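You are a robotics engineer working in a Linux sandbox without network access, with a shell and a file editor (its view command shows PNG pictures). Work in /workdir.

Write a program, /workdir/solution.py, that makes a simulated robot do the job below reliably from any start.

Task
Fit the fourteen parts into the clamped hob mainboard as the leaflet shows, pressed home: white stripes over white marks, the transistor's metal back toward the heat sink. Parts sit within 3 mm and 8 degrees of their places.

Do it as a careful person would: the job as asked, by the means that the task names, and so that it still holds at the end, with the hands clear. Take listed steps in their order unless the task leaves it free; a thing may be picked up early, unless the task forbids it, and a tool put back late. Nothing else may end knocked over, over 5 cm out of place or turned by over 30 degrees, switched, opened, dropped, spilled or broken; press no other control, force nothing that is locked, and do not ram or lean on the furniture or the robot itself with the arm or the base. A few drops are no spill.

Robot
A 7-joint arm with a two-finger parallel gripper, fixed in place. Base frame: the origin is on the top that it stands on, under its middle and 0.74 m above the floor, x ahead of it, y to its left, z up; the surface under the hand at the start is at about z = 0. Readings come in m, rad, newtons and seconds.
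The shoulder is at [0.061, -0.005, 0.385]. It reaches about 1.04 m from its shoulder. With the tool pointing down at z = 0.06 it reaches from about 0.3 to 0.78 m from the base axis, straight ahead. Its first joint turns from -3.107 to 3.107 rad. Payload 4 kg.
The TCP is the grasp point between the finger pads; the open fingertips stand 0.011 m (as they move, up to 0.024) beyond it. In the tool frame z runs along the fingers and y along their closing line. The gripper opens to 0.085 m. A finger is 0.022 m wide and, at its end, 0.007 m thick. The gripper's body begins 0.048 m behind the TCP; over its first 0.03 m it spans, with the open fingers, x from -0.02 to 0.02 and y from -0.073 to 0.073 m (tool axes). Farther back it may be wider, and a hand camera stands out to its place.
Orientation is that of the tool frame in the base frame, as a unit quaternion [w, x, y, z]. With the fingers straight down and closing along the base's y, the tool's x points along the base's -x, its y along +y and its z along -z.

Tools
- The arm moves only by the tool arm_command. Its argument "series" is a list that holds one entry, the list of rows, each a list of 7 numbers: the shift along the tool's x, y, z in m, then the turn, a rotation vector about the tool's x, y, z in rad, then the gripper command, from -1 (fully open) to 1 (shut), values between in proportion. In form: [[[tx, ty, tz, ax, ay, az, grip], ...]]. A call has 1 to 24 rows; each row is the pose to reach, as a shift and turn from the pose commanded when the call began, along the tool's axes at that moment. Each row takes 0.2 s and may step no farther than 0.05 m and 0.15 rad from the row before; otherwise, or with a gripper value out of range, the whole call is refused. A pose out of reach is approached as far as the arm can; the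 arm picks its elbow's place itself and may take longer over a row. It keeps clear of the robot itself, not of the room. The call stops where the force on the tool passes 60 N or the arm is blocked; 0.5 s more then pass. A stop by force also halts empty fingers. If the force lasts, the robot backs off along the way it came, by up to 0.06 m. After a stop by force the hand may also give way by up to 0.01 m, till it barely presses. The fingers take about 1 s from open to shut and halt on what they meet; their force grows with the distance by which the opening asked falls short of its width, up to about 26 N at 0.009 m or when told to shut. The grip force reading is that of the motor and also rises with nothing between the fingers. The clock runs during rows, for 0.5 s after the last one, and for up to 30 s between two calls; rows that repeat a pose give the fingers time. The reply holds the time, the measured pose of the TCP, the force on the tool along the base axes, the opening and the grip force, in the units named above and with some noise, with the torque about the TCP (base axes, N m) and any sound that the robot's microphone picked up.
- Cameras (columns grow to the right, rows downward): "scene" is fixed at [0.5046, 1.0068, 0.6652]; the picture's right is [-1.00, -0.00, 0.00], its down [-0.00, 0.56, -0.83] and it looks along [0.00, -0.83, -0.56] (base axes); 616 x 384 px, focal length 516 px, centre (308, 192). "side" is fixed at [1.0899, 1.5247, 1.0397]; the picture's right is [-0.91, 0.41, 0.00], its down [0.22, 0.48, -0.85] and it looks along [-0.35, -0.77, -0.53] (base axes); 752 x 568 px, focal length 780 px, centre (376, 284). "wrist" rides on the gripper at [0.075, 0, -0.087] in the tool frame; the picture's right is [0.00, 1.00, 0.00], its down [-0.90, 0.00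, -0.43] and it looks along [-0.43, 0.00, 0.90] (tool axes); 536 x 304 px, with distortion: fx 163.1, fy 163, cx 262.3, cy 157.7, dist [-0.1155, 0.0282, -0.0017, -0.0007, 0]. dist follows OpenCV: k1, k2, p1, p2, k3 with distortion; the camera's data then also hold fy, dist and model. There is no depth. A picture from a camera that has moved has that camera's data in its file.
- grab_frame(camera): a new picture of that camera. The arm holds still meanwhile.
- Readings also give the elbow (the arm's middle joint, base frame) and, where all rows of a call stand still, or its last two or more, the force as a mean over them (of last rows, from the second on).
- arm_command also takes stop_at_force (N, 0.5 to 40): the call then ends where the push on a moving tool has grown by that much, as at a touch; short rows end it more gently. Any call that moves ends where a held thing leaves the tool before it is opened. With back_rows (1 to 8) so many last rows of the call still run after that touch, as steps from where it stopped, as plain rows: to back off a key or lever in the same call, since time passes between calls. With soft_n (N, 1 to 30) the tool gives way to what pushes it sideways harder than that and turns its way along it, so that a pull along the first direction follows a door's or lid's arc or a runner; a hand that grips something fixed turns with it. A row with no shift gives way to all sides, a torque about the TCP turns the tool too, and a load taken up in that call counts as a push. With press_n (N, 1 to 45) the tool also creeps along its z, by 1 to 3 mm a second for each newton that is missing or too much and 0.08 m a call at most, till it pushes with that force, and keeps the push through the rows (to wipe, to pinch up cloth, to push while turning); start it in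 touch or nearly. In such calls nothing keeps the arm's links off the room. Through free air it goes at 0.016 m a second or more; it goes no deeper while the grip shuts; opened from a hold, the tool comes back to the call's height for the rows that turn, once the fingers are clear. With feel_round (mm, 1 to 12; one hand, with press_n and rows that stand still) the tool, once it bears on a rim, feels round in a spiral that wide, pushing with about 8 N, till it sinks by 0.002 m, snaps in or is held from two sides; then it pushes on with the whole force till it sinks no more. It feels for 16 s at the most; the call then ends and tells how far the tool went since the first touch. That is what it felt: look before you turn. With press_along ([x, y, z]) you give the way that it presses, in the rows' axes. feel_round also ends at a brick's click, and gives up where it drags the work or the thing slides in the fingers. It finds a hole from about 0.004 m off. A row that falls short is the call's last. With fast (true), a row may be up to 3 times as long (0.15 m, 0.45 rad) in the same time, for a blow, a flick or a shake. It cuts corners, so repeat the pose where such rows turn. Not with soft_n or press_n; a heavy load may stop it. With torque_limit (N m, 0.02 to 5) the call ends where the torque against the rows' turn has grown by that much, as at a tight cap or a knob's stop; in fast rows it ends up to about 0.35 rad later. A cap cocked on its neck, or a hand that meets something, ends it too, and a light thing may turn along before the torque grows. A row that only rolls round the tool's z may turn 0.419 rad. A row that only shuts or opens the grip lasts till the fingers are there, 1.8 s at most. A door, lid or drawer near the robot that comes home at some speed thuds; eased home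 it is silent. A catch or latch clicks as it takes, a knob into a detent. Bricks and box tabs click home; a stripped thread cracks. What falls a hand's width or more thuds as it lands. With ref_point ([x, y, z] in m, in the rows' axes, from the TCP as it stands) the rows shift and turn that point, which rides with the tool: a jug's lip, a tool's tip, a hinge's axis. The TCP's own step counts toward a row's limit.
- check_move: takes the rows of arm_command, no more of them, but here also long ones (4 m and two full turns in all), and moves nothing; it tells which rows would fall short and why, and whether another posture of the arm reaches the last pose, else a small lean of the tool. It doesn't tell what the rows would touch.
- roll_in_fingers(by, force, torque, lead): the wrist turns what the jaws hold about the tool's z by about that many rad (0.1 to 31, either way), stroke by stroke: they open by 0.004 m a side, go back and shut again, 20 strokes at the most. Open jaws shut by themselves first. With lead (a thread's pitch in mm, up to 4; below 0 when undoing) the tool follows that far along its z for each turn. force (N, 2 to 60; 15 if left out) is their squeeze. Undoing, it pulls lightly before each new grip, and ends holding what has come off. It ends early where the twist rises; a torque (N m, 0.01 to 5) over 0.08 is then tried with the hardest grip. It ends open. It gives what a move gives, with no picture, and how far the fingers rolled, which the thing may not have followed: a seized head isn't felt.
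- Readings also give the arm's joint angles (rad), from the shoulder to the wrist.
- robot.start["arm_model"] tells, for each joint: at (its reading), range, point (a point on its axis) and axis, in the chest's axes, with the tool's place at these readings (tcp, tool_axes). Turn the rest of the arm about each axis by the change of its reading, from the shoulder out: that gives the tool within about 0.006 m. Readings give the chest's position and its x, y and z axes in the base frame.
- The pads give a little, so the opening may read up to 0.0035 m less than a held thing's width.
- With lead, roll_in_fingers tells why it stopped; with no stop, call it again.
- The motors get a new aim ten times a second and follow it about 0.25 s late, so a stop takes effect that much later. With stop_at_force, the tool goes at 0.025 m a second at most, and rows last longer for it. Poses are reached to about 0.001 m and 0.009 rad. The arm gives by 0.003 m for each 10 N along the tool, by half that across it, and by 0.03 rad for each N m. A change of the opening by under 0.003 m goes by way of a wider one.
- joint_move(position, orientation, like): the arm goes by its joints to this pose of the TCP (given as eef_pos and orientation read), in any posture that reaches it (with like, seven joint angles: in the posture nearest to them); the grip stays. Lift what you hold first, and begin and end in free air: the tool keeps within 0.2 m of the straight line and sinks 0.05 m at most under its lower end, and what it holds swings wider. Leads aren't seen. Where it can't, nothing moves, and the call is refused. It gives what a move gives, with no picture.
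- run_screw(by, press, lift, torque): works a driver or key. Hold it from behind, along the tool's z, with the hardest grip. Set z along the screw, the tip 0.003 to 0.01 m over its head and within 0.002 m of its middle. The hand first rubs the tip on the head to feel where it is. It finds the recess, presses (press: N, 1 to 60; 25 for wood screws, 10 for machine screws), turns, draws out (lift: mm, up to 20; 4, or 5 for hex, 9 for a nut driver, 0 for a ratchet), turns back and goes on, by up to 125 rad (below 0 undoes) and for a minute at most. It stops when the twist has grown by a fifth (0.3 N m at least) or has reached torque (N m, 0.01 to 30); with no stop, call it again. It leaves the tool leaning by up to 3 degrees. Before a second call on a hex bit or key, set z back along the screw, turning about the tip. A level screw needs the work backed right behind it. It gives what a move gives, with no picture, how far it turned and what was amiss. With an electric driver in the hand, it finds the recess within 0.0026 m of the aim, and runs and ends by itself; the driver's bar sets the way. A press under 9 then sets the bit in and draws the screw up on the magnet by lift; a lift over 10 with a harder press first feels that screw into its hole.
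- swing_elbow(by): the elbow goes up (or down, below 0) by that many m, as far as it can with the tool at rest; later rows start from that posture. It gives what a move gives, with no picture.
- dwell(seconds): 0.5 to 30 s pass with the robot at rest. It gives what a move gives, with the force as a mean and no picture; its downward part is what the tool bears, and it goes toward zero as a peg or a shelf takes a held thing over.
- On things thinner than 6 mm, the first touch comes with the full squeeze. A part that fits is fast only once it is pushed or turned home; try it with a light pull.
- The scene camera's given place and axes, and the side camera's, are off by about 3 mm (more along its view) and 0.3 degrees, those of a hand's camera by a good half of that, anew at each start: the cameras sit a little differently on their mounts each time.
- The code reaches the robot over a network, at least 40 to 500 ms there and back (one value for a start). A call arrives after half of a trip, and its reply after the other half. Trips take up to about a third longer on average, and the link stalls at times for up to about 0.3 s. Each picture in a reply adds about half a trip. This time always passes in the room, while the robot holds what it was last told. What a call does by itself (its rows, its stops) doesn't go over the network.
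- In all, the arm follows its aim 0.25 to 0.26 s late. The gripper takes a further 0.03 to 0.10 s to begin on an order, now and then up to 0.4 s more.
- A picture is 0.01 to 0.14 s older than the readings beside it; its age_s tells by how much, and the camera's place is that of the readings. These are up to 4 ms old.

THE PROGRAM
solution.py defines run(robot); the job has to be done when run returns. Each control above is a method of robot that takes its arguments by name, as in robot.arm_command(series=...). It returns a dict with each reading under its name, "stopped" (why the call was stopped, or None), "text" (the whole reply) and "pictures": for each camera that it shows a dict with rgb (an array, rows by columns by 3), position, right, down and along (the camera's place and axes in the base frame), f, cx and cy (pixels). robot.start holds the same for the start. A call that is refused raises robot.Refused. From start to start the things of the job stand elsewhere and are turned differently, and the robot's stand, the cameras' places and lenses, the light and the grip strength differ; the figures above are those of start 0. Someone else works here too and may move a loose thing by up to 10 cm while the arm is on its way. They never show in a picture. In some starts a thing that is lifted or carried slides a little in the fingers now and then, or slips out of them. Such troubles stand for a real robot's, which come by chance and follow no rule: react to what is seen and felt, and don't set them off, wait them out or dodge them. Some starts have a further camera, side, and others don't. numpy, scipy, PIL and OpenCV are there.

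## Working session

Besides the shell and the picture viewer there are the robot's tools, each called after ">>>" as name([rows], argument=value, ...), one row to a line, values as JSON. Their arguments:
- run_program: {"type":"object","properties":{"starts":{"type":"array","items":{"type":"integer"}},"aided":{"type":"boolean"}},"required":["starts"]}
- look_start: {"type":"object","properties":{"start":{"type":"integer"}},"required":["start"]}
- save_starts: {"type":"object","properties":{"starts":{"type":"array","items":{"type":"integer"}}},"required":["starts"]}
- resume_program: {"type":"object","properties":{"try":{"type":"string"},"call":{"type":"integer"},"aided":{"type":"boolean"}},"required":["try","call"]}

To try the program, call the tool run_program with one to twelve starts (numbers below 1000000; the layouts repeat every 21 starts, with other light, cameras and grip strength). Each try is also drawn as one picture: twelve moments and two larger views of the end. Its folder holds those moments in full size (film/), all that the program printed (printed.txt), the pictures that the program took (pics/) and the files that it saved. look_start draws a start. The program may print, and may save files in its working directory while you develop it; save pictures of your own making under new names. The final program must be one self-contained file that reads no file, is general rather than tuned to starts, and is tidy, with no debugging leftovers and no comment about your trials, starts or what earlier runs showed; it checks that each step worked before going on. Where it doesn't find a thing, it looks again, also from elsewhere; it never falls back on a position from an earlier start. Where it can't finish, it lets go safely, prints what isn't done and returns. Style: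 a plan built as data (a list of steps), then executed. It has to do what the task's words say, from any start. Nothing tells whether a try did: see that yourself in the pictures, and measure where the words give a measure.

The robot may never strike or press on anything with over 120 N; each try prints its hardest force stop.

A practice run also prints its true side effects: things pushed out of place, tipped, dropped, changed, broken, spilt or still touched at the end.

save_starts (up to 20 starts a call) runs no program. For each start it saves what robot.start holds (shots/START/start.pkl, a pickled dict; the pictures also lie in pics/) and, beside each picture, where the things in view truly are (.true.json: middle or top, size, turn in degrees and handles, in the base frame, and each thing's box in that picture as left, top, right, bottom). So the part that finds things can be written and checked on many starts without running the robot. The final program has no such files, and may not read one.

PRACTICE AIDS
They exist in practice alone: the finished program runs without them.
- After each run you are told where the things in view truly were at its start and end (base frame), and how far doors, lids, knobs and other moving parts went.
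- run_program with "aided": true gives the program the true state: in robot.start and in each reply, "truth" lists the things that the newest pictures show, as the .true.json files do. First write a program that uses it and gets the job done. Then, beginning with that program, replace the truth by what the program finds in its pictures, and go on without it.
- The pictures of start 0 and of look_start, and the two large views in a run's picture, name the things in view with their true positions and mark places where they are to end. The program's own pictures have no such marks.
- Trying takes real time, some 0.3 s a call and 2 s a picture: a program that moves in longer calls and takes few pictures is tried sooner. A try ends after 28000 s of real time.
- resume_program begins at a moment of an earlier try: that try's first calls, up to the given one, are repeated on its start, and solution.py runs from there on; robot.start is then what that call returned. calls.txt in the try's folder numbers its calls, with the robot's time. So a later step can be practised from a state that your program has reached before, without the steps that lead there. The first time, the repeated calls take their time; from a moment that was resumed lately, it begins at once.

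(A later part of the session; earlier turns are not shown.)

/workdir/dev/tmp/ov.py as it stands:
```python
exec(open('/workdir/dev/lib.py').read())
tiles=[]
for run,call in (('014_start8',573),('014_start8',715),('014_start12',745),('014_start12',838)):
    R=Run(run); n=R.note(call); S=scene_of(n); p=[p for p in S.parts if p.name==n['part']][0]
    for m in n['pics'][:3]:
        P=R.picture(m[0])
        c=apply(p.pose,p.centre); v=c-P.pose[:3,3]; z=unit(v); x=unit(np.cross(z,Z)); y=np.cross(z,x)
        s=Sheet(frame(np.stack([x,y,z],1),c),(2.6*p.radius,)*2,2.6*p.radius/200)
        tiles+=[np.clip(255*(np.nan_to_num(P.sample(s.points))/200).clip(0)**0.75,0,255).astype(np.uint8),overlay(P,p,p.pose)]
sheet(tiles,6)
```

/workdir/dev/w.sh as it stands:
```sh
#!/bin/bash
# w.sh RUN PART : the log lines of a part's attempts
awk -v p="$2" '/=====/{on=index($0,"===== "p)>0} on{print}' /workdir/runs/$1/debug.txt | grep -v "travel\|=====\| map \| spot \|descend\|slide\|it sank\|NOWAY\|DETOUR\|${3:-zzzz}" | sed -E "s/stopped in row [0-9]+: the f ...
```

```bash
cd /workdir; for a in "73:heat sink" "74:heat sink" "72:blue can"; do echo "== $a"; dev/w.sh 023_start${a%%:*} "${a##*:}" "hover\|NO VIEW" | cut -c1-170 | head -44; done; grep -c REGROUP runs/023*/debug.txt; grep  "BUMPED\|Traceback" runs/023*/debug.txt
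```

```text
== 73:heat sink
#59 inspect 3 (0.45,0.55,0.119,True,at [-203.5,-49.6,27.1] up [0.19,-0.02,0.98] yaw 130,ERR [0.7,0.9,1.1] dyaw 0 tilt 11/9)
#59 !! the arm finds no way there 
#68 inspect 3 (0.46,0.56,0.114,True,at [-204.1,-50.2,27.3] up [0.21,0.14,0.97] yaw 127,ERR [0.9,2.1,1.4] dyaw -2 tilt 14/9)
#68 !! the arm finds no way there 
#77 inspect 3 (0.46,0.57,0.151,True,at [-203.3,-50.3,25.2] up [0.12,0.05,0.99] yaw 128,ERR [-0.1,1.4,-0.7] dyaw -1 tilt 7/9)
#77 move set_down 10.8 4.1 0.028 0.004 [[0,-1,0],[-0.1,0,-1]] at [-195,-105,22] up [0,0,1] yaw 105
#85 shut 0.028 0.028 [ 0.300 -0.368 -0.354] [-0.25 -0.22 0.38]
#89 down [ 0.831 0.439 -0.126] [-1.2 0.1 0.1] touch
#100 inspect 3 (0.26,0.18,0.04,False,at [-227.3,-113.5,14] up [0,1,0] yaw -74,ERR [-0.6,0.4,0] dyaw 180 tilt 89/90)
#107 inspect 5 (0.25,0.19,0.031,False,at [-227.2,-113.9,14] up [0,1,0] yaw -74,ERR [-0.9,0.6,0] dyaw 180 tilt 89/90)
#107 !! it is not where it seemed to be 
#124 inspect 3 (0.25,0.1,0.069,False,at [-226.9,-113.5,14] up [0,1,0] yaw -74,ERR [-0.9,0.1,0] dyaw 180 tilt 89/90)
#131 inspect 5 (0.25,0.14,0.044,False,at [-226.8,-113.8,14] up [0,1,0] yaw -75,ERR [-1.2,0.2,0] dyaw 179 tilt 89/90)
#131 !! it is not where it seemed to be 
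#176 errors [(heat sink,ERR [37.9,-279,19.3] dya),(grey capacitor,ERR [-18.7,280.6,4] dyaw)]
#176 SURVEY 440.9 12 [] 113
#187 inspect 3 (0.18,-0.04,0.048,False,at [-45.2,103,16] up [0,0,-1] yaw 75,ERR [24.9,-278.9,5] dyaw -29 tilt 179/90)
#192 inspect 5 (0.13,-0.11,0.041,False,at [-47.7,101.6,16] up [0,0,-1] yaw 71,ERR [25.7,-276.2,5] dyaw -34 tilt 179/90)
#192 !! it is not where it seemed to be 
#203 !! it is not to be seen 
#214 !! it is not to be seen 
#223 !! it is not to be seen 
#268 errors [(buzzer,ERR [9.1,-7.2,-2.1] dyaw -)]
#268 SURVEY 655.7 12 [] 125
#276 inspect 3 (0.23,0.15,0.098,False,at [-227.5,-112.8,14] up [0,1,0] yaw -74,ERR [0,0,0] dyaw 179 tilt 89/90)
#282 inspect 5 (0.25,0.14,0.048,False,at [-227.4,-112.8,14] up [0,1,0] yaw -74,ERR [0,0,0] dyaw 180 tilt 89/90)
#282 !! it is not where it seemed to be 
#299 inspect 3 (0.25,0.09,0.062,False,at [-227,-113.1,14] up [0,1,0] yaw -74,ERR [-0.5,-0.1,0] dyaw 180 tilt 89/90)
#306 inspect 5 (0.25,0.13,0.031,False,at [-226.9,-113.2,14] up [0,1,0] yaw -74,ERR [-0.7,-0.1,0] dyaw 180 tilt 89/90)
#306 !! it is not where it seemed to be 
#326 inspect 3 (0.24,0.16,0.1,False,at [-227.4,-112.8,14] up [0,1,0] yaw -75,ERR [-0.1,-0.1,0] dyaw 179 tilt 89/90)
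#333 inspect 5 (0.24,0.16,0.049,False,at [-227.2,-112.7,14] up [0,1,0] yaw -75,ERR [-0.1,-0.2,0] dyaw 179 tilt 89/90)
#333 !! it is not where it seemed to be 
#351 inspect 3 (0.23,0.16,0.084,False,at [-227.4,-113,14] up [0,1,0] yaw -74,ERR [-0.2,0.1,0] dyaw 180 tilt 89/90)
#358 inspect 5 (0.25,0.14,0.025,False,at [-227.5,-113,14] up [0,1,0] yaw -74,ERR [-0.2,0.2,0] dyaw 180 tilt 89/90)
#358 !! it is not where it seemed to be 
#406 errors [(heat sink,ERR [-10.5,15.2,3.5] dyaw )]
#406 SURVEY 985.9 12 [] 131
#415 inspect 3 (0.28,0.18,0.073,False,at [-227,-112.8,14] up [0,1,0] yaw -75,ERR [-0.4,-0.3,0] dyaw 179 tilt 89/90)
#419 inspect 5 (0.28,0.17,0.035,False,at [-227.3,-112.7,14] up [0,1,0] yaw -74,ERR [-0.1,-0.2,0] dyaw 179 tilt 89/90)
#419 !! it is not where it seemed to be 
#419 NOT DONE the is not fitted 
#1010 inspect 3 (0.29,0.2,0.104,False,at [-227,-113.2,14] up [0,1,0] yaw -75,ERR [-0.7,-0.1,0] dyaw 179 tilt 89/90)
#1016 inspect 5 (0.3,0.23,0.033,False,at [-227,-113.7,14] up [0,1,0] yaw -75,ERR [-1,0.3,0] dyaw 179 tilt 89/90)
== 74:heat sink
#60 inspect fuse 3 (0.36,0.45,0.566,False,at [5.3,-14.6,23.2] up [0,0,1] yaw -72,ERR [0.1,0.1,0.2] dyaw -3 tilt 0/0)
#60 move fuse set_down 10.7 4.1 0.006 0.004 [[0,-1,0],[0,0,-1]] at [-45,-135,3.2] up [0,0,1] yaw -59
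#70 shut 0.006 0.006 [0.184 0.143 1.581] [ 0.09 -0.1 0.16]
#74 down [ 0.562 0.884 -0.2 ] [-0.2 0.7 -0.6] touch
#83 inspect 3 (0.46,0.68,0.292,False,at [-220.3,-127,14] up [0,1,0] yaw 1,ERR [1.4,0,0] dyaw 0 tilt 89/90)
#83 move plug_in 8.5 3.8 0.08 0.004 [[-1,0,0],[0,-0.6,-0.8]] at [-56,42,36] up [0,0,1] yaw 180
#90 shut 0.079 0.08 [ 0.296 0.297 -0.067] [ 0.11 -0.02 0.37]
#95 inhand [-0.1 21.3 0.6] dyaw 0 tilt 3 toolz [ 0. 0.6 -0.8] match -0.039
#98 touch [-0.3 0.1 5.3] True
#102 pressed [ 0.4 -5.3 -2.4] [ 2.1 -0.5 7.8] -0.07 False
#127 inhand [ 0.6 25. 5.6] dyaw 0 tilt 17 toolz [ 0. 0.6 -0.8] match -0.377
#131 BUMPED [-3.1 -3. 19.7] 0.193 0.542 0.037
#138 !! the arm finds no way there 
#148 !! it is not to be seen 
#161 !! it is not to be seen 
#170 !! it is not to be seen 
#227 errors [(grey capacitor,ERR [2.2,-7.3,-5.5] dyaw 1)]
#227 SURVEY 515.3 11 [] 106
#234 inspect 3 (0.47,0.7,0.288,False,at [-219.2,-127.8,14] up [0,1,0] yaw 1,ERR [1.6,-0.1,0] dyaw 0 tilt 89/90)
#234 move plug_in 8.1 3.8 0.08 0.004 [[1,0,0],[0,-0.7,-0.7]] at [-56,42,36] up [0,0,1] yaw 180
#242 shut 0.079 0.08 [ 0.369 -0.111 -0.389] [-0.1 -0.16 0.05]
#246 inhand [-0.3 -2.1 -2.3] dyaw 0 tilt 1 toolz [-0. -0.7 -0.7] match 0.103
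#249 touch [ 0.3 -0.3 8.4] True
#251 firm [0.1 2.8 2.8] 
== 72:blue can
#893 inspect 3 (0.53,0.59,0.045,False,at [210.5,108.8,7.4] up [-0.18,-0.98,0] yaw 63,ERR [0.4,0.8,0.4] dyaw -3 tilt 89/90)
#893 move set_down 8.2 3.9 0.015 0.004 [[1,-0.2,0],[0.2,0.9,-0.3]] at [15,-135,7.4] up [-0.18,-0.98,0] yaw 124
#901 shut 0.014 0.015 [-0.893 -0.707 0.489] [-0.1 0.03 0.05]
#905 down [-0.258 -0.001 0.1 ] [-0.4 0.1 -0.1] touch
#914 inspect 3 (0.54,0.62,0.024,False,at [15.3,-134.3,7.4] up [-0.13,-0.99,0] yaw 120,ERR [0.7,-0.2,0.4] dyaw -4 tilt 89/90)
#921 inspect 5 (0.58,0.65,0.064,False,at [15.4,-134.1,7.5] up [-0.08,-1,0] yaw 120,ERR [0.8,-0.4,0.5] dyaw -4 tilt 89/90)
#921 move plug_in 8.8 2.3 0.015 0.004 [[1,-0.1,0],[0.1,0.6,-0.8]] at [36,-42,32.6] up [0,0,1] yaw 0
#929 shut 0.015 0.015 [ 1.020 -0.585 -0.699] [-0.26 -0.06 -0.05]
#935 inhand [-0.3 11.1 0.7] dyaw -4 tilt 29 toolz [ 0. 0.6 -0.8] match 0.050
#938 touch [-0.8 1.1 3.3] True
#942 pressed [-0.1 -1.6 -5.9] [ 1.1 -1.2 8. ] -0.04 False
#963 inhand [-0.8 14.8 6.8] dyaw -4 tilt 60 toolz [-0. 0.7 -0.8] match 0.099
#966 BUMPED [ 1.1 5.2 14. ] 0.366 0.242 0.045
#973 !! the arm finds no way there 
#984 !! it is not to be seen 
#996 !! it is not to be seen 
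#1005 !! it is not to be seen 
#1049 errors []
#1049 SURVEY 2277.7 11 [] 107
#1058 inspect 3 (0.54,0.61,0.089,False,at [9.4,-138.9,7.4] up [0.25,-0.97,0] yaw 116,ERR [-0.6,0.3,0.4] dyaw -4 tilt 89/90)
#1058 move plug_in 6.4 1.0 0.015 0.004 [[-1,-0.2,0],[-0.2,0.7,-0.7]] at [36,-42,32.6] up [0,0,1] yaw 0
#1066 shut 0.014 0.015 [0.772 0.107 0.784] [-0.16 0.15 0. ]
#1071 inhand [-1.1 -0. -0.4] dyaw 14 tilt 3 toolz [ 0. -0.7 -0.7] match 0.328
#1074 touch [0.7 0.7 6.2] True
#1077 pressed [1.1 0.3 5.4] [-0.3 1.9 7.9] -0.16 False
#1096 top touch [0.5 0.6 5.6] True 0
#1097 top press 10 [2.2 0. 0.7] [ 0.87 -1.61 6.72] True
runs/023_start63/debug.txt:0
runs/023_start66/debug.txt:0
runs/023_start67/debug.txt:0
runs/023_start68/debug.txt:2
runs/023_start72/debug.txt:0
runs/023_start73/debug.txt:0
runs/023_start74/debug.txt:0
runs/023_start78/debug.txt:0
runs/023_start79/debug.txt:2
runs/023_start80/debug.txt:1
runs/023_start83/debug.txt:0
runs/023_start72/debug.txt:#966 BUMPED [ 1.1  5.2 14. ] 0.3660876254180602 0.2423550724637681 0.04521694537346711
runs/023_start74/debug.txt:#131 BUMPED [-3.1 -3.  19.7] 0.19313769363166955 0.5427220801573642 0.03749355790508974
```

```bash
cd /workdir; for a in "63:heat sink" "79:relay" "68:buzzer" "80:buzzer"; do echo "== $a"; dev/w.sh 023_start${a%%:*} "${a##*:}" "NO VIEW" | cut -c1-160 | head -46 | sed '/buzzer/!b'; done | awk '/^== 68|^== 80/{n=0;lim=7} /^== 63/{n=0;lim=48} /^== 79/{n=0;lim=34} {if(n++<lim)print}'; dev/w.sh 022_start44 relay | head -3; cat /tmp/ov.py
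```

```text
== 63:heat sink
#71 inspect 3 (0.22,0.07,0.003,True,at [-437.3,-179.1,24.9] up [-0.11,0.02,0.99] yaw -51,ERR [3.9,3.8,8] dyaw 182 tilt 6/90)
#74 inspect 4 (0.26,0.28,0.086,False,at [-433.9,-180.1,14] up [0,1,0] yaw -53,ERR [0.1,-0.8,0] dyaw 180 tilt 89/90)
#74 move set_down 5.2 3.8 0.08 0.004 [[1,0,0],[0,-0.7,0.7]] at [-75,-225,14] up [0,1,0] yaw -14
#76 hover -0.275 0.084 0.085
#76 !! it has been moved 
#84 inspect 2 (0.27,0.12,0.002,False,at [-432.8,-178.2,16] up [0,0,-1] yaw -54,ERR [1.1,0.2,5] dyaw 179 tilt 179/90)
#92 inspect 4 (0.33,0.25,0.006,False,at [-433,-178.1,16] up [0,0,-1] yaw 126,ERR [1.3,0.2,5] dyaw 0 tilt 179/90)
#92 move set_down 6.4 2.2 0.028 0.004 [[0,1,0],[0.7,0,0.7]] at [-45,-165,40] up [-1,0,0] yaw -104
#94 hover 0.337 0.036 0.036
#99 shut 0.032 0.028 [ 0.766 -0.321 -0.012] [0.09 0.19 0.23]
#101 !! the fingers did not shut on it as they should 
#110 inspect 2 (0.25,0.16,0.026,True,at [-433.4,-180.2,17.5] up [0.05,0.99,0.11] yaw -51,ERR [-0.3,0.9,3.2] dyaw 181 tilt 83/90)
#116 inspect 4 (0.33,0.25,0.005,False,at [-431.1,-176.9,16] up [0,0,-1] yaw 127,ERR [0.8,0,5] dyaw 0 tilt 179/90)
#116 move set_down 6.4 2.2 0.028 0.004 [[0,-1,0],[0.7,0,0.7]] at [-135,-255,40] up [-1,0,0] yaw -74
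#118 hover -0.050 0.036 0.036
#118 !! it has been moved 
#128 inspect 3 (0.27,0.14,0.004,False,at [-431.5,-177.3,16] up [0,0,-1] yaw 127,ERR [0.8,0.5,5] dyaw 0 tilt 179/90)
#135 inspect 5 (0.31,0.22,0.002,False,at [-431.4,-177.1,16] up [0,0,-1] yaw -52,ERR [0.8,0.4,5] dyaw 180 tilt 179/90)
#135 move set_down 6.4 2.2 0.028 0.004 [[0,1,0],[-0.7,0,0.7]] at [-135,-255,40] up [1,0,0] yaw 105
#137 hover -0.018 0.036 0.036
#141 shut 0.031 0.028 [-0.094 0.070 -0.617] [0.23 0.69 0.26]
#143 !! the fingers did not shut on it as they should 
#193 errors [(heat sink,ERR [-28,-435.5,19.3] dy)]
#193 SURVEY 417.9 12 [] 120
#202 inspect 3 (0.04,-0.45,0.049,False,at [-105.2,99.3,16] up [0,0,-1] yaw 87,ERR [-34.8,-423.8,5] dyaw -39 tilt 180/90)
#202 !! it is not where it seemed to be 
#217 inspect 3 (0.31,0.21,0.004,False,at [-429.7,-175.9,16] up [0,0,-1] yaw 126,ERR [0.5,0.3,5] dyaw 0 tilt 179/90)
#226 inspect 5 (0.32,0.32,0.006,False,at [-430.9,-177.2,14] up [0,1,0] yaw -51,ERR [0,-0.9,0] dyaw 181 tilt 89/90)
#226 nudge at [-430.9,-177.2,14] up [0,1,0] yaw -51 [-15.706 6.505 0. ] 0.003
#231 nudged [15.1 6.2 -0.9] [-0.5 -0.2 0.3]
#239 inspect 2 (0.18,0.03,0.043,False,at [-439.8,-177.4,14] up [0,1,0] yaw -55,ERR [-1,2.6,0] dyaw 180 tilt 89/90)
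#244 inspect 3 (0.22,0.08,0.005,False,at [-443.5,-171.9,14] up [0,1,0] yaw -55,ERR [5.5,1.3,0] dyaw 180 tilt 89/90)
#244 !! it is not where it seemed to be 
#256 inspect 2 (0.23,0.14,0.034,True,at [-439.2,-176.6,17.3] up [0.04,0.99,0.11] yaw -55,ERR [-0.9,1.6,3] dyaw 180 tilt 83/90)
#261 inspect 4 (0.32,0.23,0.002,False,at [-436.9,-173.4,16] up [0,0,-1] yaw -55,ERR [0.3,0.6,5] dyaw 180 tilt 180/90)
#261 move set_down 6.1 2.2 0.028 0.004 [[0,-1,0],[-0.7,0,0.7]] at [-45,-165,40] up [1,0,0] yaw 75
#263 hover 0.428 0.036 0.036
#268 shut 0.031 0.028 [0.043 0.822 0.951] [-0.06 0.23 0.12]
#270 !! the fingers did not shut on it as they should 
#278 inspect 2 (0.27,0.12,0.008,False,at [-434.4,-171.6,16] up [0,0,-1] yaw -55,ERR [-0.2,0.6,5] dyaw 179 tilt 179/90)
#284 inspect 4 (0.3,0.28,0.006,False,at [-436.2,-173.3,14] up [0,1,0] yaw -53,ERR [-0.5,0.1,0] dyaw 181 tilt 89/90)
#284 move set_down 5.2 3.8 0.08 0.004 [[-1,0,0],[0,-0.7,0.7]] at [-45,-165,14] up [0,1,0] yaw -44
#290 hover 0.568 0.084 0.085
#295 shut 0.080 0.08 [-0.666 0.364 -0.102] [-0.03 0.23 0.44]
#297 STOP stopped in row 20: the held thing left the tool [-0.2,0.8,-0.4]
#297 SHORT [-0.39 1.21 -0.54 1.98 -1.08 0.26 2.8 ] stopped in row 20: the held thing left the tool
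== 79:relay
#515 inspect 3 (0.48,0.68,0.012,False,at [330.6,62.7,8] up [0,1,0] yaw -93,ERR [-0.6,-0.3,0] dyaw -1 tilt 89/90)
#515 move set_down 6.6 3.3 0.019 0.004 [[1,0,0],[0,-0.9,-0.5]] at [-45,-165,8] up [0,1,0] yaw -134
#518 hover 0.971 0.026 0.027
#520 early [ 0.276 -0.581 8.984] [0.1 1. 0.5]
#521 !! the fingers met something 
#531 inspect 3 (0.51,0.76,0.005,False,at [330.2,62.9,8] up [0,1,0] yaw -93,ERR [-0.2,-0.1,0] dyaw -1 tilt 89/90)
#534 inspect 4 (0.49,0.7,0.008,False,at [330.2,62.8,8] up [0,1,0] yaw -93,ERR [-0.2,-0.1,0] dyaw -1 tilt 89/90)
#534 move set_down 6.5 3.3 0.019 0.004 [[-1,0,0],[0,-0.9,-0.5]] at [-15,-165,8] up [0,1,0] yaw -104
#538 hover 0.582 0.026 0.027
#540 early [-1.431 0.159 5.984] [0.1 0.1 0.9]
#541 !! the fingers met something 
#552 inspect 3 (0.51,0.78,0.009,False,at [330.3,62.6,8] up [0,1,0] yaw -93,ERR [-0.4,0,0] dyaw -1 tilt 89/90)
#552 nudge at [330.3,62.6,8] up [0,1,0] yaw -93 [ 21.213 -21.213 0. ] 0.012
#557 nudged [-20.1 0.8 1.1] [-0.2 -1. 0.8]
#568 inspect 3 (0.43,0.78,0.068,False,at [339.1,54.3,8] up [0,1,0] yaw -91,ERR [-0.5,-0.4,0] dyaw -1 tilt 89/90)
#568 move set_down 4.0 3.2 0.022 0.004 [[0,0,-1],[0.3,-1,0]] at [-45,-165,8] up [0,1,0] yaw -14
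#572 hover 0.643 0.029 0.030
#574 early [ 0.797 -0.068 5.768] [-0.5 -0.6 0.7]
#575 !! the fingers met something 
#583 inspect 3 (0.45,0.75,0.049,False,at [339,54.2,8] up [0,1,0] yaw -91,ERR [-0.5,-0.2,0] dyaw -2 tilt 89/90)
#583 move set_down 3.5 2.4 0.022 0.004 [[0,0,1],[0.5,-0.9,0]] at [-15,-165,8] up [0,1,0] yaw -44
#587 hover 0.971 0.030 0.030
#589 early [ 0.294 -0.605 5.981] [-1.4 -0.2 0.8]
#590 !! the fingers met something 
#597 REGROUP
#599 NO TRAVEL [ 0.135 -0.192 0. ] [0. 0. 1.]
#635 errors []
#635 SURVEY 1321.5 11 [] 80
#647 inspect 3 (0.58,0.84,0.055,False,at [338.4,54.3,8] up [0,1,0] yaw -91,ERR [0,0.1,0] dyaw -1 tilt 89/90)
#647 nudge at [338.4,54.3,8] up [0,1,0] yaw -91 [ 21.213 -21.213 0. ] 0.015
#655 nudged [-29.5 -0.5 1.1] [ 1.1 -1.5 2.9]
#667 inspect 3 (0.57,0.92,0.02,False,at [340.4,50,8] up [0,1,0] yaw -92,ERR [0.6,-0.3,0] dyaw -1 tilt 89/90)
#667 move set_down 3.3 3.2 0.019 0.004 [[-1,0,0],[0,-0.7,-0.7]] at [-15,-165,8] up [0,1,0] yaw -44
== 68:buzzer
#563 inspect 3 (0.53,0.59,0.001,False,at [236.5,196.8,13] up [0,0,1] yaw -132,ERR [-0.1,0.2,0] dyaw 245 tilt 0/0)
#569 inspect 5 (0.44,0.55,0.001,False,at [236.6,196.8,13] up [0,0,1] yaw 136,ERR [-0.2,0.2,0] dyaw 154 tilt 0/0)
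#569 move set_down 5.5 2.3 0.016 0.004 [[-0.5,0.9,0],[0.7,0.4,-0.6]] at [225,195,7.9] up [-0.87,-0.5,0] yaw -74
#571 SHORT [-0.47 1.35 1.17 2.01 1.62 -1.79 -3.07]
#571 REGROUP
#571 !! the arm finds no way there 
== 80:buzzer
#601 inspect 3 (0.49,0.5,0.002,False,at [405.2,116.2,13] up [0,0,1] yaw -111,ERR [0.7,0.3,0] dyaw 251 tilt 0/0)
#607 inspect 5 (0.48,0.48,0,False,at [405.7,115.9,13] up [0,0,1] yaw -23,ERR [0.2,0.5,0] dyaw -20 tilt 0/0)
#607 move set_down 5.6 2.3 0.016 0.004 [[0.5,0.9,0],[0.6,-0.3,-0.7]] at [285,195,7.9] up [-0.87,0.5,0] yaw 59
#610 hover 0.331 0.023 0.024
#615 shut 0.015 0.016 [0.001 0.598 0.388] [-0.21 0.21 0.3 ]
#620 down [-0.716 -0.188 -0.669] [-0.3 -0.8 0.8] touch
#357 inspect 3 (0.56,0.69,0.04,True,at [170,-72.7,22.6] up [0.11,0.02,0.99] yaw -171,ERR [1.8,-0.2,-0.3] dyaw 178 tilt 6/0)
#364 tipping [-0.042,-0.212,0.021],yaw: -172,tilt: 8,foot_top_z: [0.008,0.033]} [0.1,0.06,0.03]
#365 tipping [-0.042,-0.212,0.021],yaw: -172,tilt: 15,foot_top_z: [0.008,0.034]} [0.09,0.17,0.02]
# ov.py RUN CALL [RUN CALL..] : overlay of the inspection's pose on its pictures (raw | overlay)
exec(open('/workdir/dev/lib.py').read())
tiles=[]
for r,c in zip(sys.argv[1::2],sys.argv[2::2]):
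    R=Run(r); n=[n for n in R.N if n['call']<=int(c) and n['kind']=='inspect'][-1]; S=scene_of(n); p=[p for p in S.parts if p.name==n['part']][0]
    pics=[R.picture(m[0]) for m in n['pics']][:3]
    class E: pass
    for P in pics+pics[:1]*(3-len(pics)):
        c0=apply(p.pose,p.centre); v=c0-P.pose[:3,3]; z=unit(v); x=unit(np.cross(z,Z)) if z[2]>-0.99 else unit(np.cross(z,X)); y=np.cross(z,x)
        s=Sheet(frame(np.stack([x,y,z],1),c0),(2.6*p.radius,)*2,2.6*p.radius/200)
        tiles+=[np.clip(255*(np.nan_to_num(P.sample(s.points))/200).clip(0)**0.75,0,255).astype(np.uint8),overlay(P,p,p.pose)]
sheet(tiles,6)
```

```bash
cd /workdir; python3 /tmp/ov.py 023_start63 92 023_start63 135 023_start63 226 023_start73 107 023_start73 282
```

```text
(no output)
```

View /workdir/v/a.png

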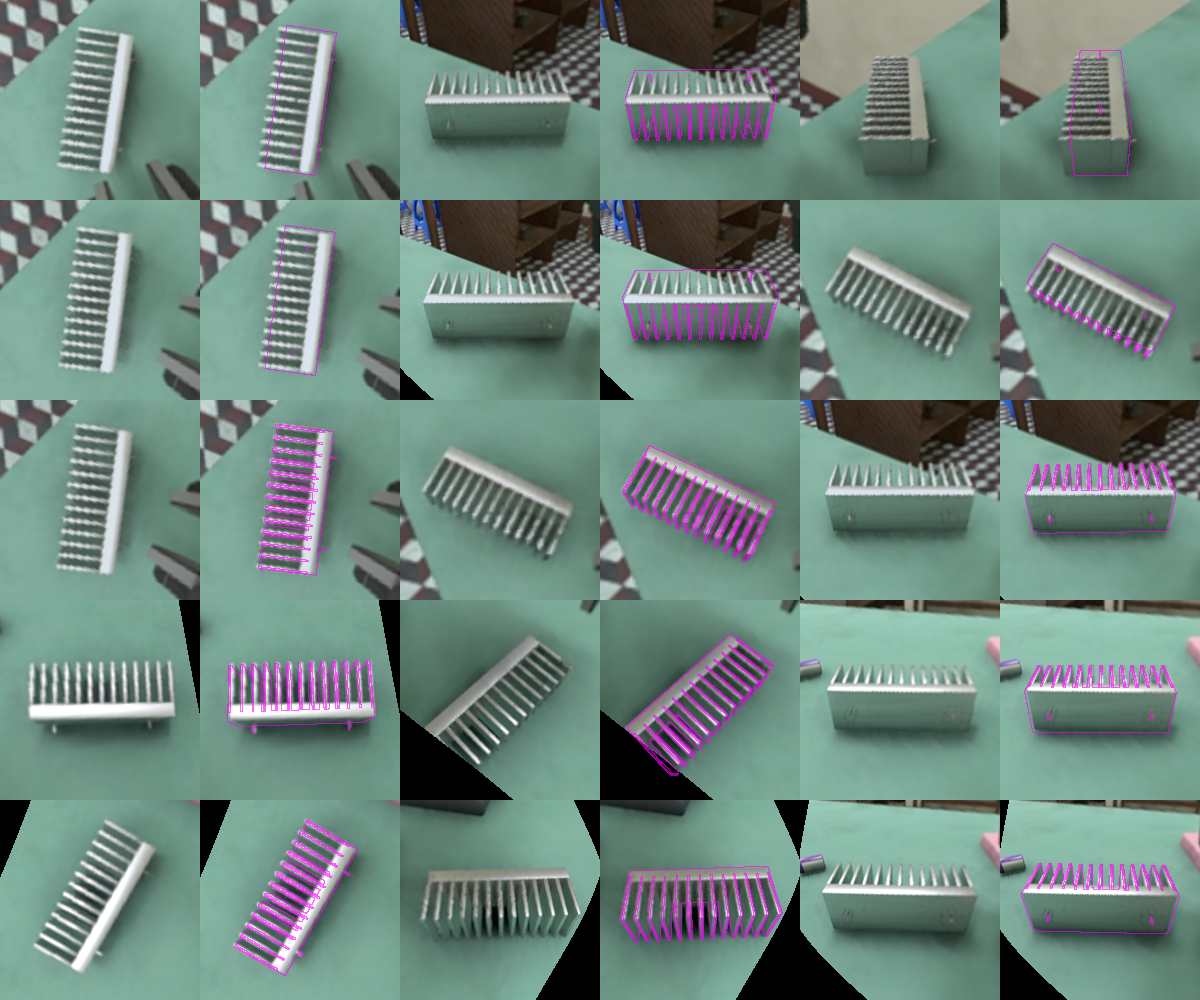

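```bash
cd /workdir; cat dev/insp.py | cut -c1-240; nproc; free -g | head -2; (time python3 dev/insp.py "heat sink" 023) 2>&1 | cut -c1-170 | tail -50
```

```text
# insp.py PART RUNPREFIX.. : re-run the recorded inspections of a part
exec(open('/workdir/dev/lib.py').read())
from multiprocessing import Pool
def one(a):
    name,i=a; R=Run(name); n=R.N[i]; S=scene_of(n); p=[p for p in S.parts if p.name==n['part']][0]; pics=[R.picture(m[0]) for m in n['pics']]
    if p.pose is None or not pics: return name,n['call'],None
    g=S.judge(p,apply(p.pose,p.middle),pics,5); t=n['truth'].get(TN[p.name])
    if g is None: return name,n['call'],None
    return name,n['call'],len(pics),round(g.fit,2),round(g.match,2),round(g.lead,3),pose_text(S,p,g.pose),t and (((apply(g.pose,p.centre)-t['centre'])*1000).round(1).tolist(),round((np.arctan2(g.pose[1,0],g.pose[0,0])/DEG-t['yaw']+90)%360-9
J=[(r,i) for a in sys.argv[2:] for d in sorted(glob.glob(f'/workdir/runs/{a}*')) for r in [d.split('/')[-1]] for i,n in enumerate(pickle.load(open(d+'/log.pkl','rb'))[1]) if n['kind']=='inspect' and n['part'].startswith(sys.argv[1])]
with Pool(2) as pool:
    for o in pool.imap(one,J): print(*o,flush=True)
2
               total        used        free      shared  buff/cache   available
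Mem:               3           0           3           0           0           3
023_start63 284 4 0.3 0.28 0.006 at [-436.2, -173.3, 14.0] up [0.0, 1.0, 0.0] yaw -53 ([-0.5, 0.1, 0.0], 182) 
023_start63 354 3 0.26 0.25 0.102 at [-56.0, -218.9, 14.0] up [0.0, 1.0, 0.0] yaw -71 ([-0.8, -0.9, 0.0], 178) 
023_start63 362 5 0.27 0.22 0.048 at [-55.7, -218.8, 14.0] up [0.0, 1.0, 0.0] yaw -71 ([-0.9, -1.2, 0.0], 179) 
023_start66 90 3 0.46 0.48 0.11 at [-125.3, -214.5, 22.0] up [0.0, 0.0, 1.0] yaw -66 ([-0.2, -2.0, 0.0], 1) 
023_start66 122 3 0.26 0.23 0.055 at [-123.7, -143.6, 14.0] up [0.0, 1.0, 0.0] yaw 113 ([-0.1, 0.6, 0.0], 180) 
023_start66 127 5 0.27 0.23 0.034 at [-123.5, -144.0, 14.0] up [0.0, 1.0, 0.0] yaw 113 ([-0.5, 0.7, 0.0], 180) 
023_start67 66 3 0.54 0.87 0.248 at [-232.3, 119.4, 22.0] up [0.0, 0.0, 1.0] yaw -169 ([0.7, -0.3, -0.0], 0) 
023_start68 49 3 0.53 0.89 0.309 at [-390.1, -34.3, 22.0] up [0.0, 0.0, 1.0] yaw -97 ([0.1, -0.5, -0.0], 0) 
023_start72 72 3 0.52 0.86 0.219 at [-249.8, 237.7, 22.0] up [0.0, 0.0, 1.0] yaw -103 ([0.7, -0.4, 0.0], 0) 
023_start72 93 3 0.27 0.37 0.159 at [-103.0, -188.6, 14.0] up [0.0, 1.0, 0.0] yaw -104 ([1.6, 0.1, 0.0], 0) 
023_start72 98 5 0.29 0.27 0.065 at [-103.0, -188.8, 14.0] up [0.0, 1.0, 0.0] yaw -104 ([1.5, 0.2, 0.0], 0) 
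023_start72 121 3 0.22 0.12 0.064 at [-76.7, -194.4, 14.0] up [0.0, 1.0, 0.0] yaw -15 ([-0.1, 0.6, 0.0], 0) 
023_start72 127 5 0.27 0.22 0.062 at [-76.4, -194.2, 14.0] up [0.0, 1.0, 0.0] yaw -15 ([-0.2, 0.2, 0.0], -1) 
023_start73 59 3 0.45 0.55 0.112 at [-203.6, -49.7, 27.1] up [0.19, -0.02, 0.98] yaw 130 ([0.7, 0.9, 1.1], 1) 
023_start73 68 3 0.46 0.56 0.116 at [-204.1, -50.1, 27.3] up [0.21, 0.13, 0.97] yaw 128 ([0.9, 2.0, 1.4], -2) 
023_start73 77 3 0.46 0.58 0.143 at [-203.3, -50.3, 25.4] up [0.13, 0.04, 0.99] yaw 129 ([-0.1, 1.4, -0.5], -1) 
023_start73 100 3 0.26 0.18 0.041 at [-227.3, -113.5, 14.0] up [0.0, 1.0, 0.0] yaw -74 ([-0.6, 0.4, 0.0], 180) 
023_start73 107 5 0.26 0.19 0.025 at [-227.1, -113.9, 14.0] up [0.0, 1.0, 0.0] yaw -74 ([-1.0, 0.5, 0.0], 180) 
023_start73 124 3 0.25 0.1 0.07 at [-226.9, -113.5, 14.0] up [0.0, 1.0, 0.0] yaw -74 ([-0.9, 0.1, 0.0], 180) 
023_start73 131 5 0.25 0.14 0.045 at [-226.7, -113.8, 14.0] up [0.0, 1.0, 0.0] yaw -75 ([-1.2, 0.2, 0.0], 180) 
023_start73 187 3 0.2 -0.02 0.022 at [-17.7, 122.2, 16.0] up [0.0, 0.0, -1.0] yaw 26 ([19.0, -311.9, 5.0], -78) 
023_start73 192 5 0.18 -0.11 0.029 at [-46.6, 104.7, 16.0] up [0.0, 0.0, -1.0] yaw 72 ([27.2, -279.1, 5.0], -33) 
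023_start73 276 3 0.23 0.15 0.099 at [-227.4, -112.8, 14.0] up [0.0, 1.0, 0.0] yaw -74 ([-0.0, -0.0, 0.0], 180) 
023_start73 282 5 0.25 0.14 0.042 at [-227.5, -112.8, 14.0] up [0.0, 1.0, 0.0] yaw -74 ([0.0, 0.0, 0.0], 180) 
023_start73 299 3 0.25 0.09 0.065 at [-226.9, -113.2, 14.0] up [0.0, 1.0, 0.0] yaw -74 ([-0.6, -0.1, 0.0], 180) 
023_start73 306 5 0.25 0.13 0.029 at [-227.0, -113.2, 14.0] up [0.0, 1.0, 0.0] yaw -74 ([-0.6, -0.1, 0.0], 180) 
023_start73 326 3 0.24 0.16 0.098 at [-227.3, -112.8, 14.0] up [0.0, 1.0, 0.0] yaw -74 ([-0.1, -0.1, 0.0], 180) 
023_start73 333 5 0.24 0.16 0.049 at [-227.3, -112.7, 14.0] up [0.0, 1.0, 0.0] yaw -75 ([-0.1, -0.2, 0.0], 180) 
023_start73 351 3 0.23 0.16 0.086 at [-227.4, -113.0, 14.0] up [0.0, 1.0, 0.0] yaw -74 ([-0.2, 0.1, 0.0], 180) 
023_start73 358 5 0.25 0.14 0.013 at [-227.5, -113.1, 14.0] up [0.0, 1.0, 0.0] yaw -74 ([-0.2, 0.2, 0.0], 180) 
023_start73 415 3 0.28 0.18 0.066 at [-226.9, -112.9, 14.0] up [0.0, 1.0, 0.0] yaw -75 ([-0.5, -0.3, 0.0], 179) 
023_start73 419 5 0.28 0.17 0.035 at [-227.3, -112.7, 14.0] up [0.0, 1.0, 0.0] yaw -75 ([-0.1, -0.2, 0.0], 180) 
023_start73 1010 3 0.29 0.2 0.059 at [-227.0, -113.3, 14.0] up [0.0, 1.0, 0.0] yaw -75 ([-0.7, -0.0, 0.0], 180) 
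023_start73 1016 5 0.3 0.23 0.033 at [-227.0, -113.7, 14.0] up [0.0, 1.0, 0.0] yaw -75 ([-1.0, 0.3, 0.0], 179) 
023_start73 1039 3 0.2 0.1 0.082 at [-165.2, -165.2, 14.0] up [0.0, 1.0, 0.0] yaw -14 ([1.0, -0.9, 0.0], 180) 
023_start73 1044 5 0.24 0.09 0.041 at [-165.1, -165.5, 14.0] up [0.0, 1.0, 0.0] yaw -15 ([0.6, -0.8, 0.0], 180) 
023_start73 1061 3 0.21 0.11 0.099 at [-165.2, -165.0, 14.0] up [0.0, 1.0, 0.0] yaw -14 ([1.1, -1.0, 0.0], 180) 
023_start73 1066 5 0.24 0.11 0.055 at [-164.8, -165.3, 14.0] up [0.0, 1.0, 0.0] yaw -15 ([0.5, -1.1, 0.0], 180) 
023_start73 1081 3 0.24 0.24 0.079 at [-165.3, -165.0, 14.0] up [0.0, 1.0, 0.0] yaw -14 ([1.1, -1.0, 0.0], 180) 
023_start73 1086 5 0.29 0.24 0.055 at [-165.6, -165.1, 14.0] up [0.0, 1.0, 0.0] yaw -15 ([1.3, -0.7, 0.0], 180) 
023_start74 83 3 0.18 0.53 0.217 at [-220.2, -127.1, 14.0] up [0.0, 1.0, 0.0] yaw 1 ([1.3, 0.0, 0.0], 0) 
023_start74 234 3 0.47 0.7 0.281 at [-219.2, -127.8, 14.0] up [0.0, 1.0, 0.0] yaw 1 ([1.5, -0.1, 0.0], -1) 
023_start78 59 3 0.39 0.66 0.273 at [-215.6, -135.0, 22.0] up [0.0, 0.0, 1.0] yaw -141 ([-0.1, 1.0, -0.0], 0) 
023_start79 68 3 0.4 0.48 0.198 at [-296.6, -195.4, 22.0] up [0.0, 0.0, 1.0] yaw -137 ([1.4, -0.6, -0.0], 1) 
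023_start80 71 3 0.38 0.57 0.196 at [-305.4, 171.1, 22.0] up [0.0, 0.0, 1.0] yaw -91 ([0.3, 0.3, 0.0], 179) 
023_start83 68 3 0.52 0.68 0.161 at [-216.0, 73.5, 22.0] up [0.0, 0.0, 1.0] yaw 134 ([-0.3, -0.3, 0.0], -1) 

real	1m5.920s
user	2m6.711s
sys	0m1.310s
```

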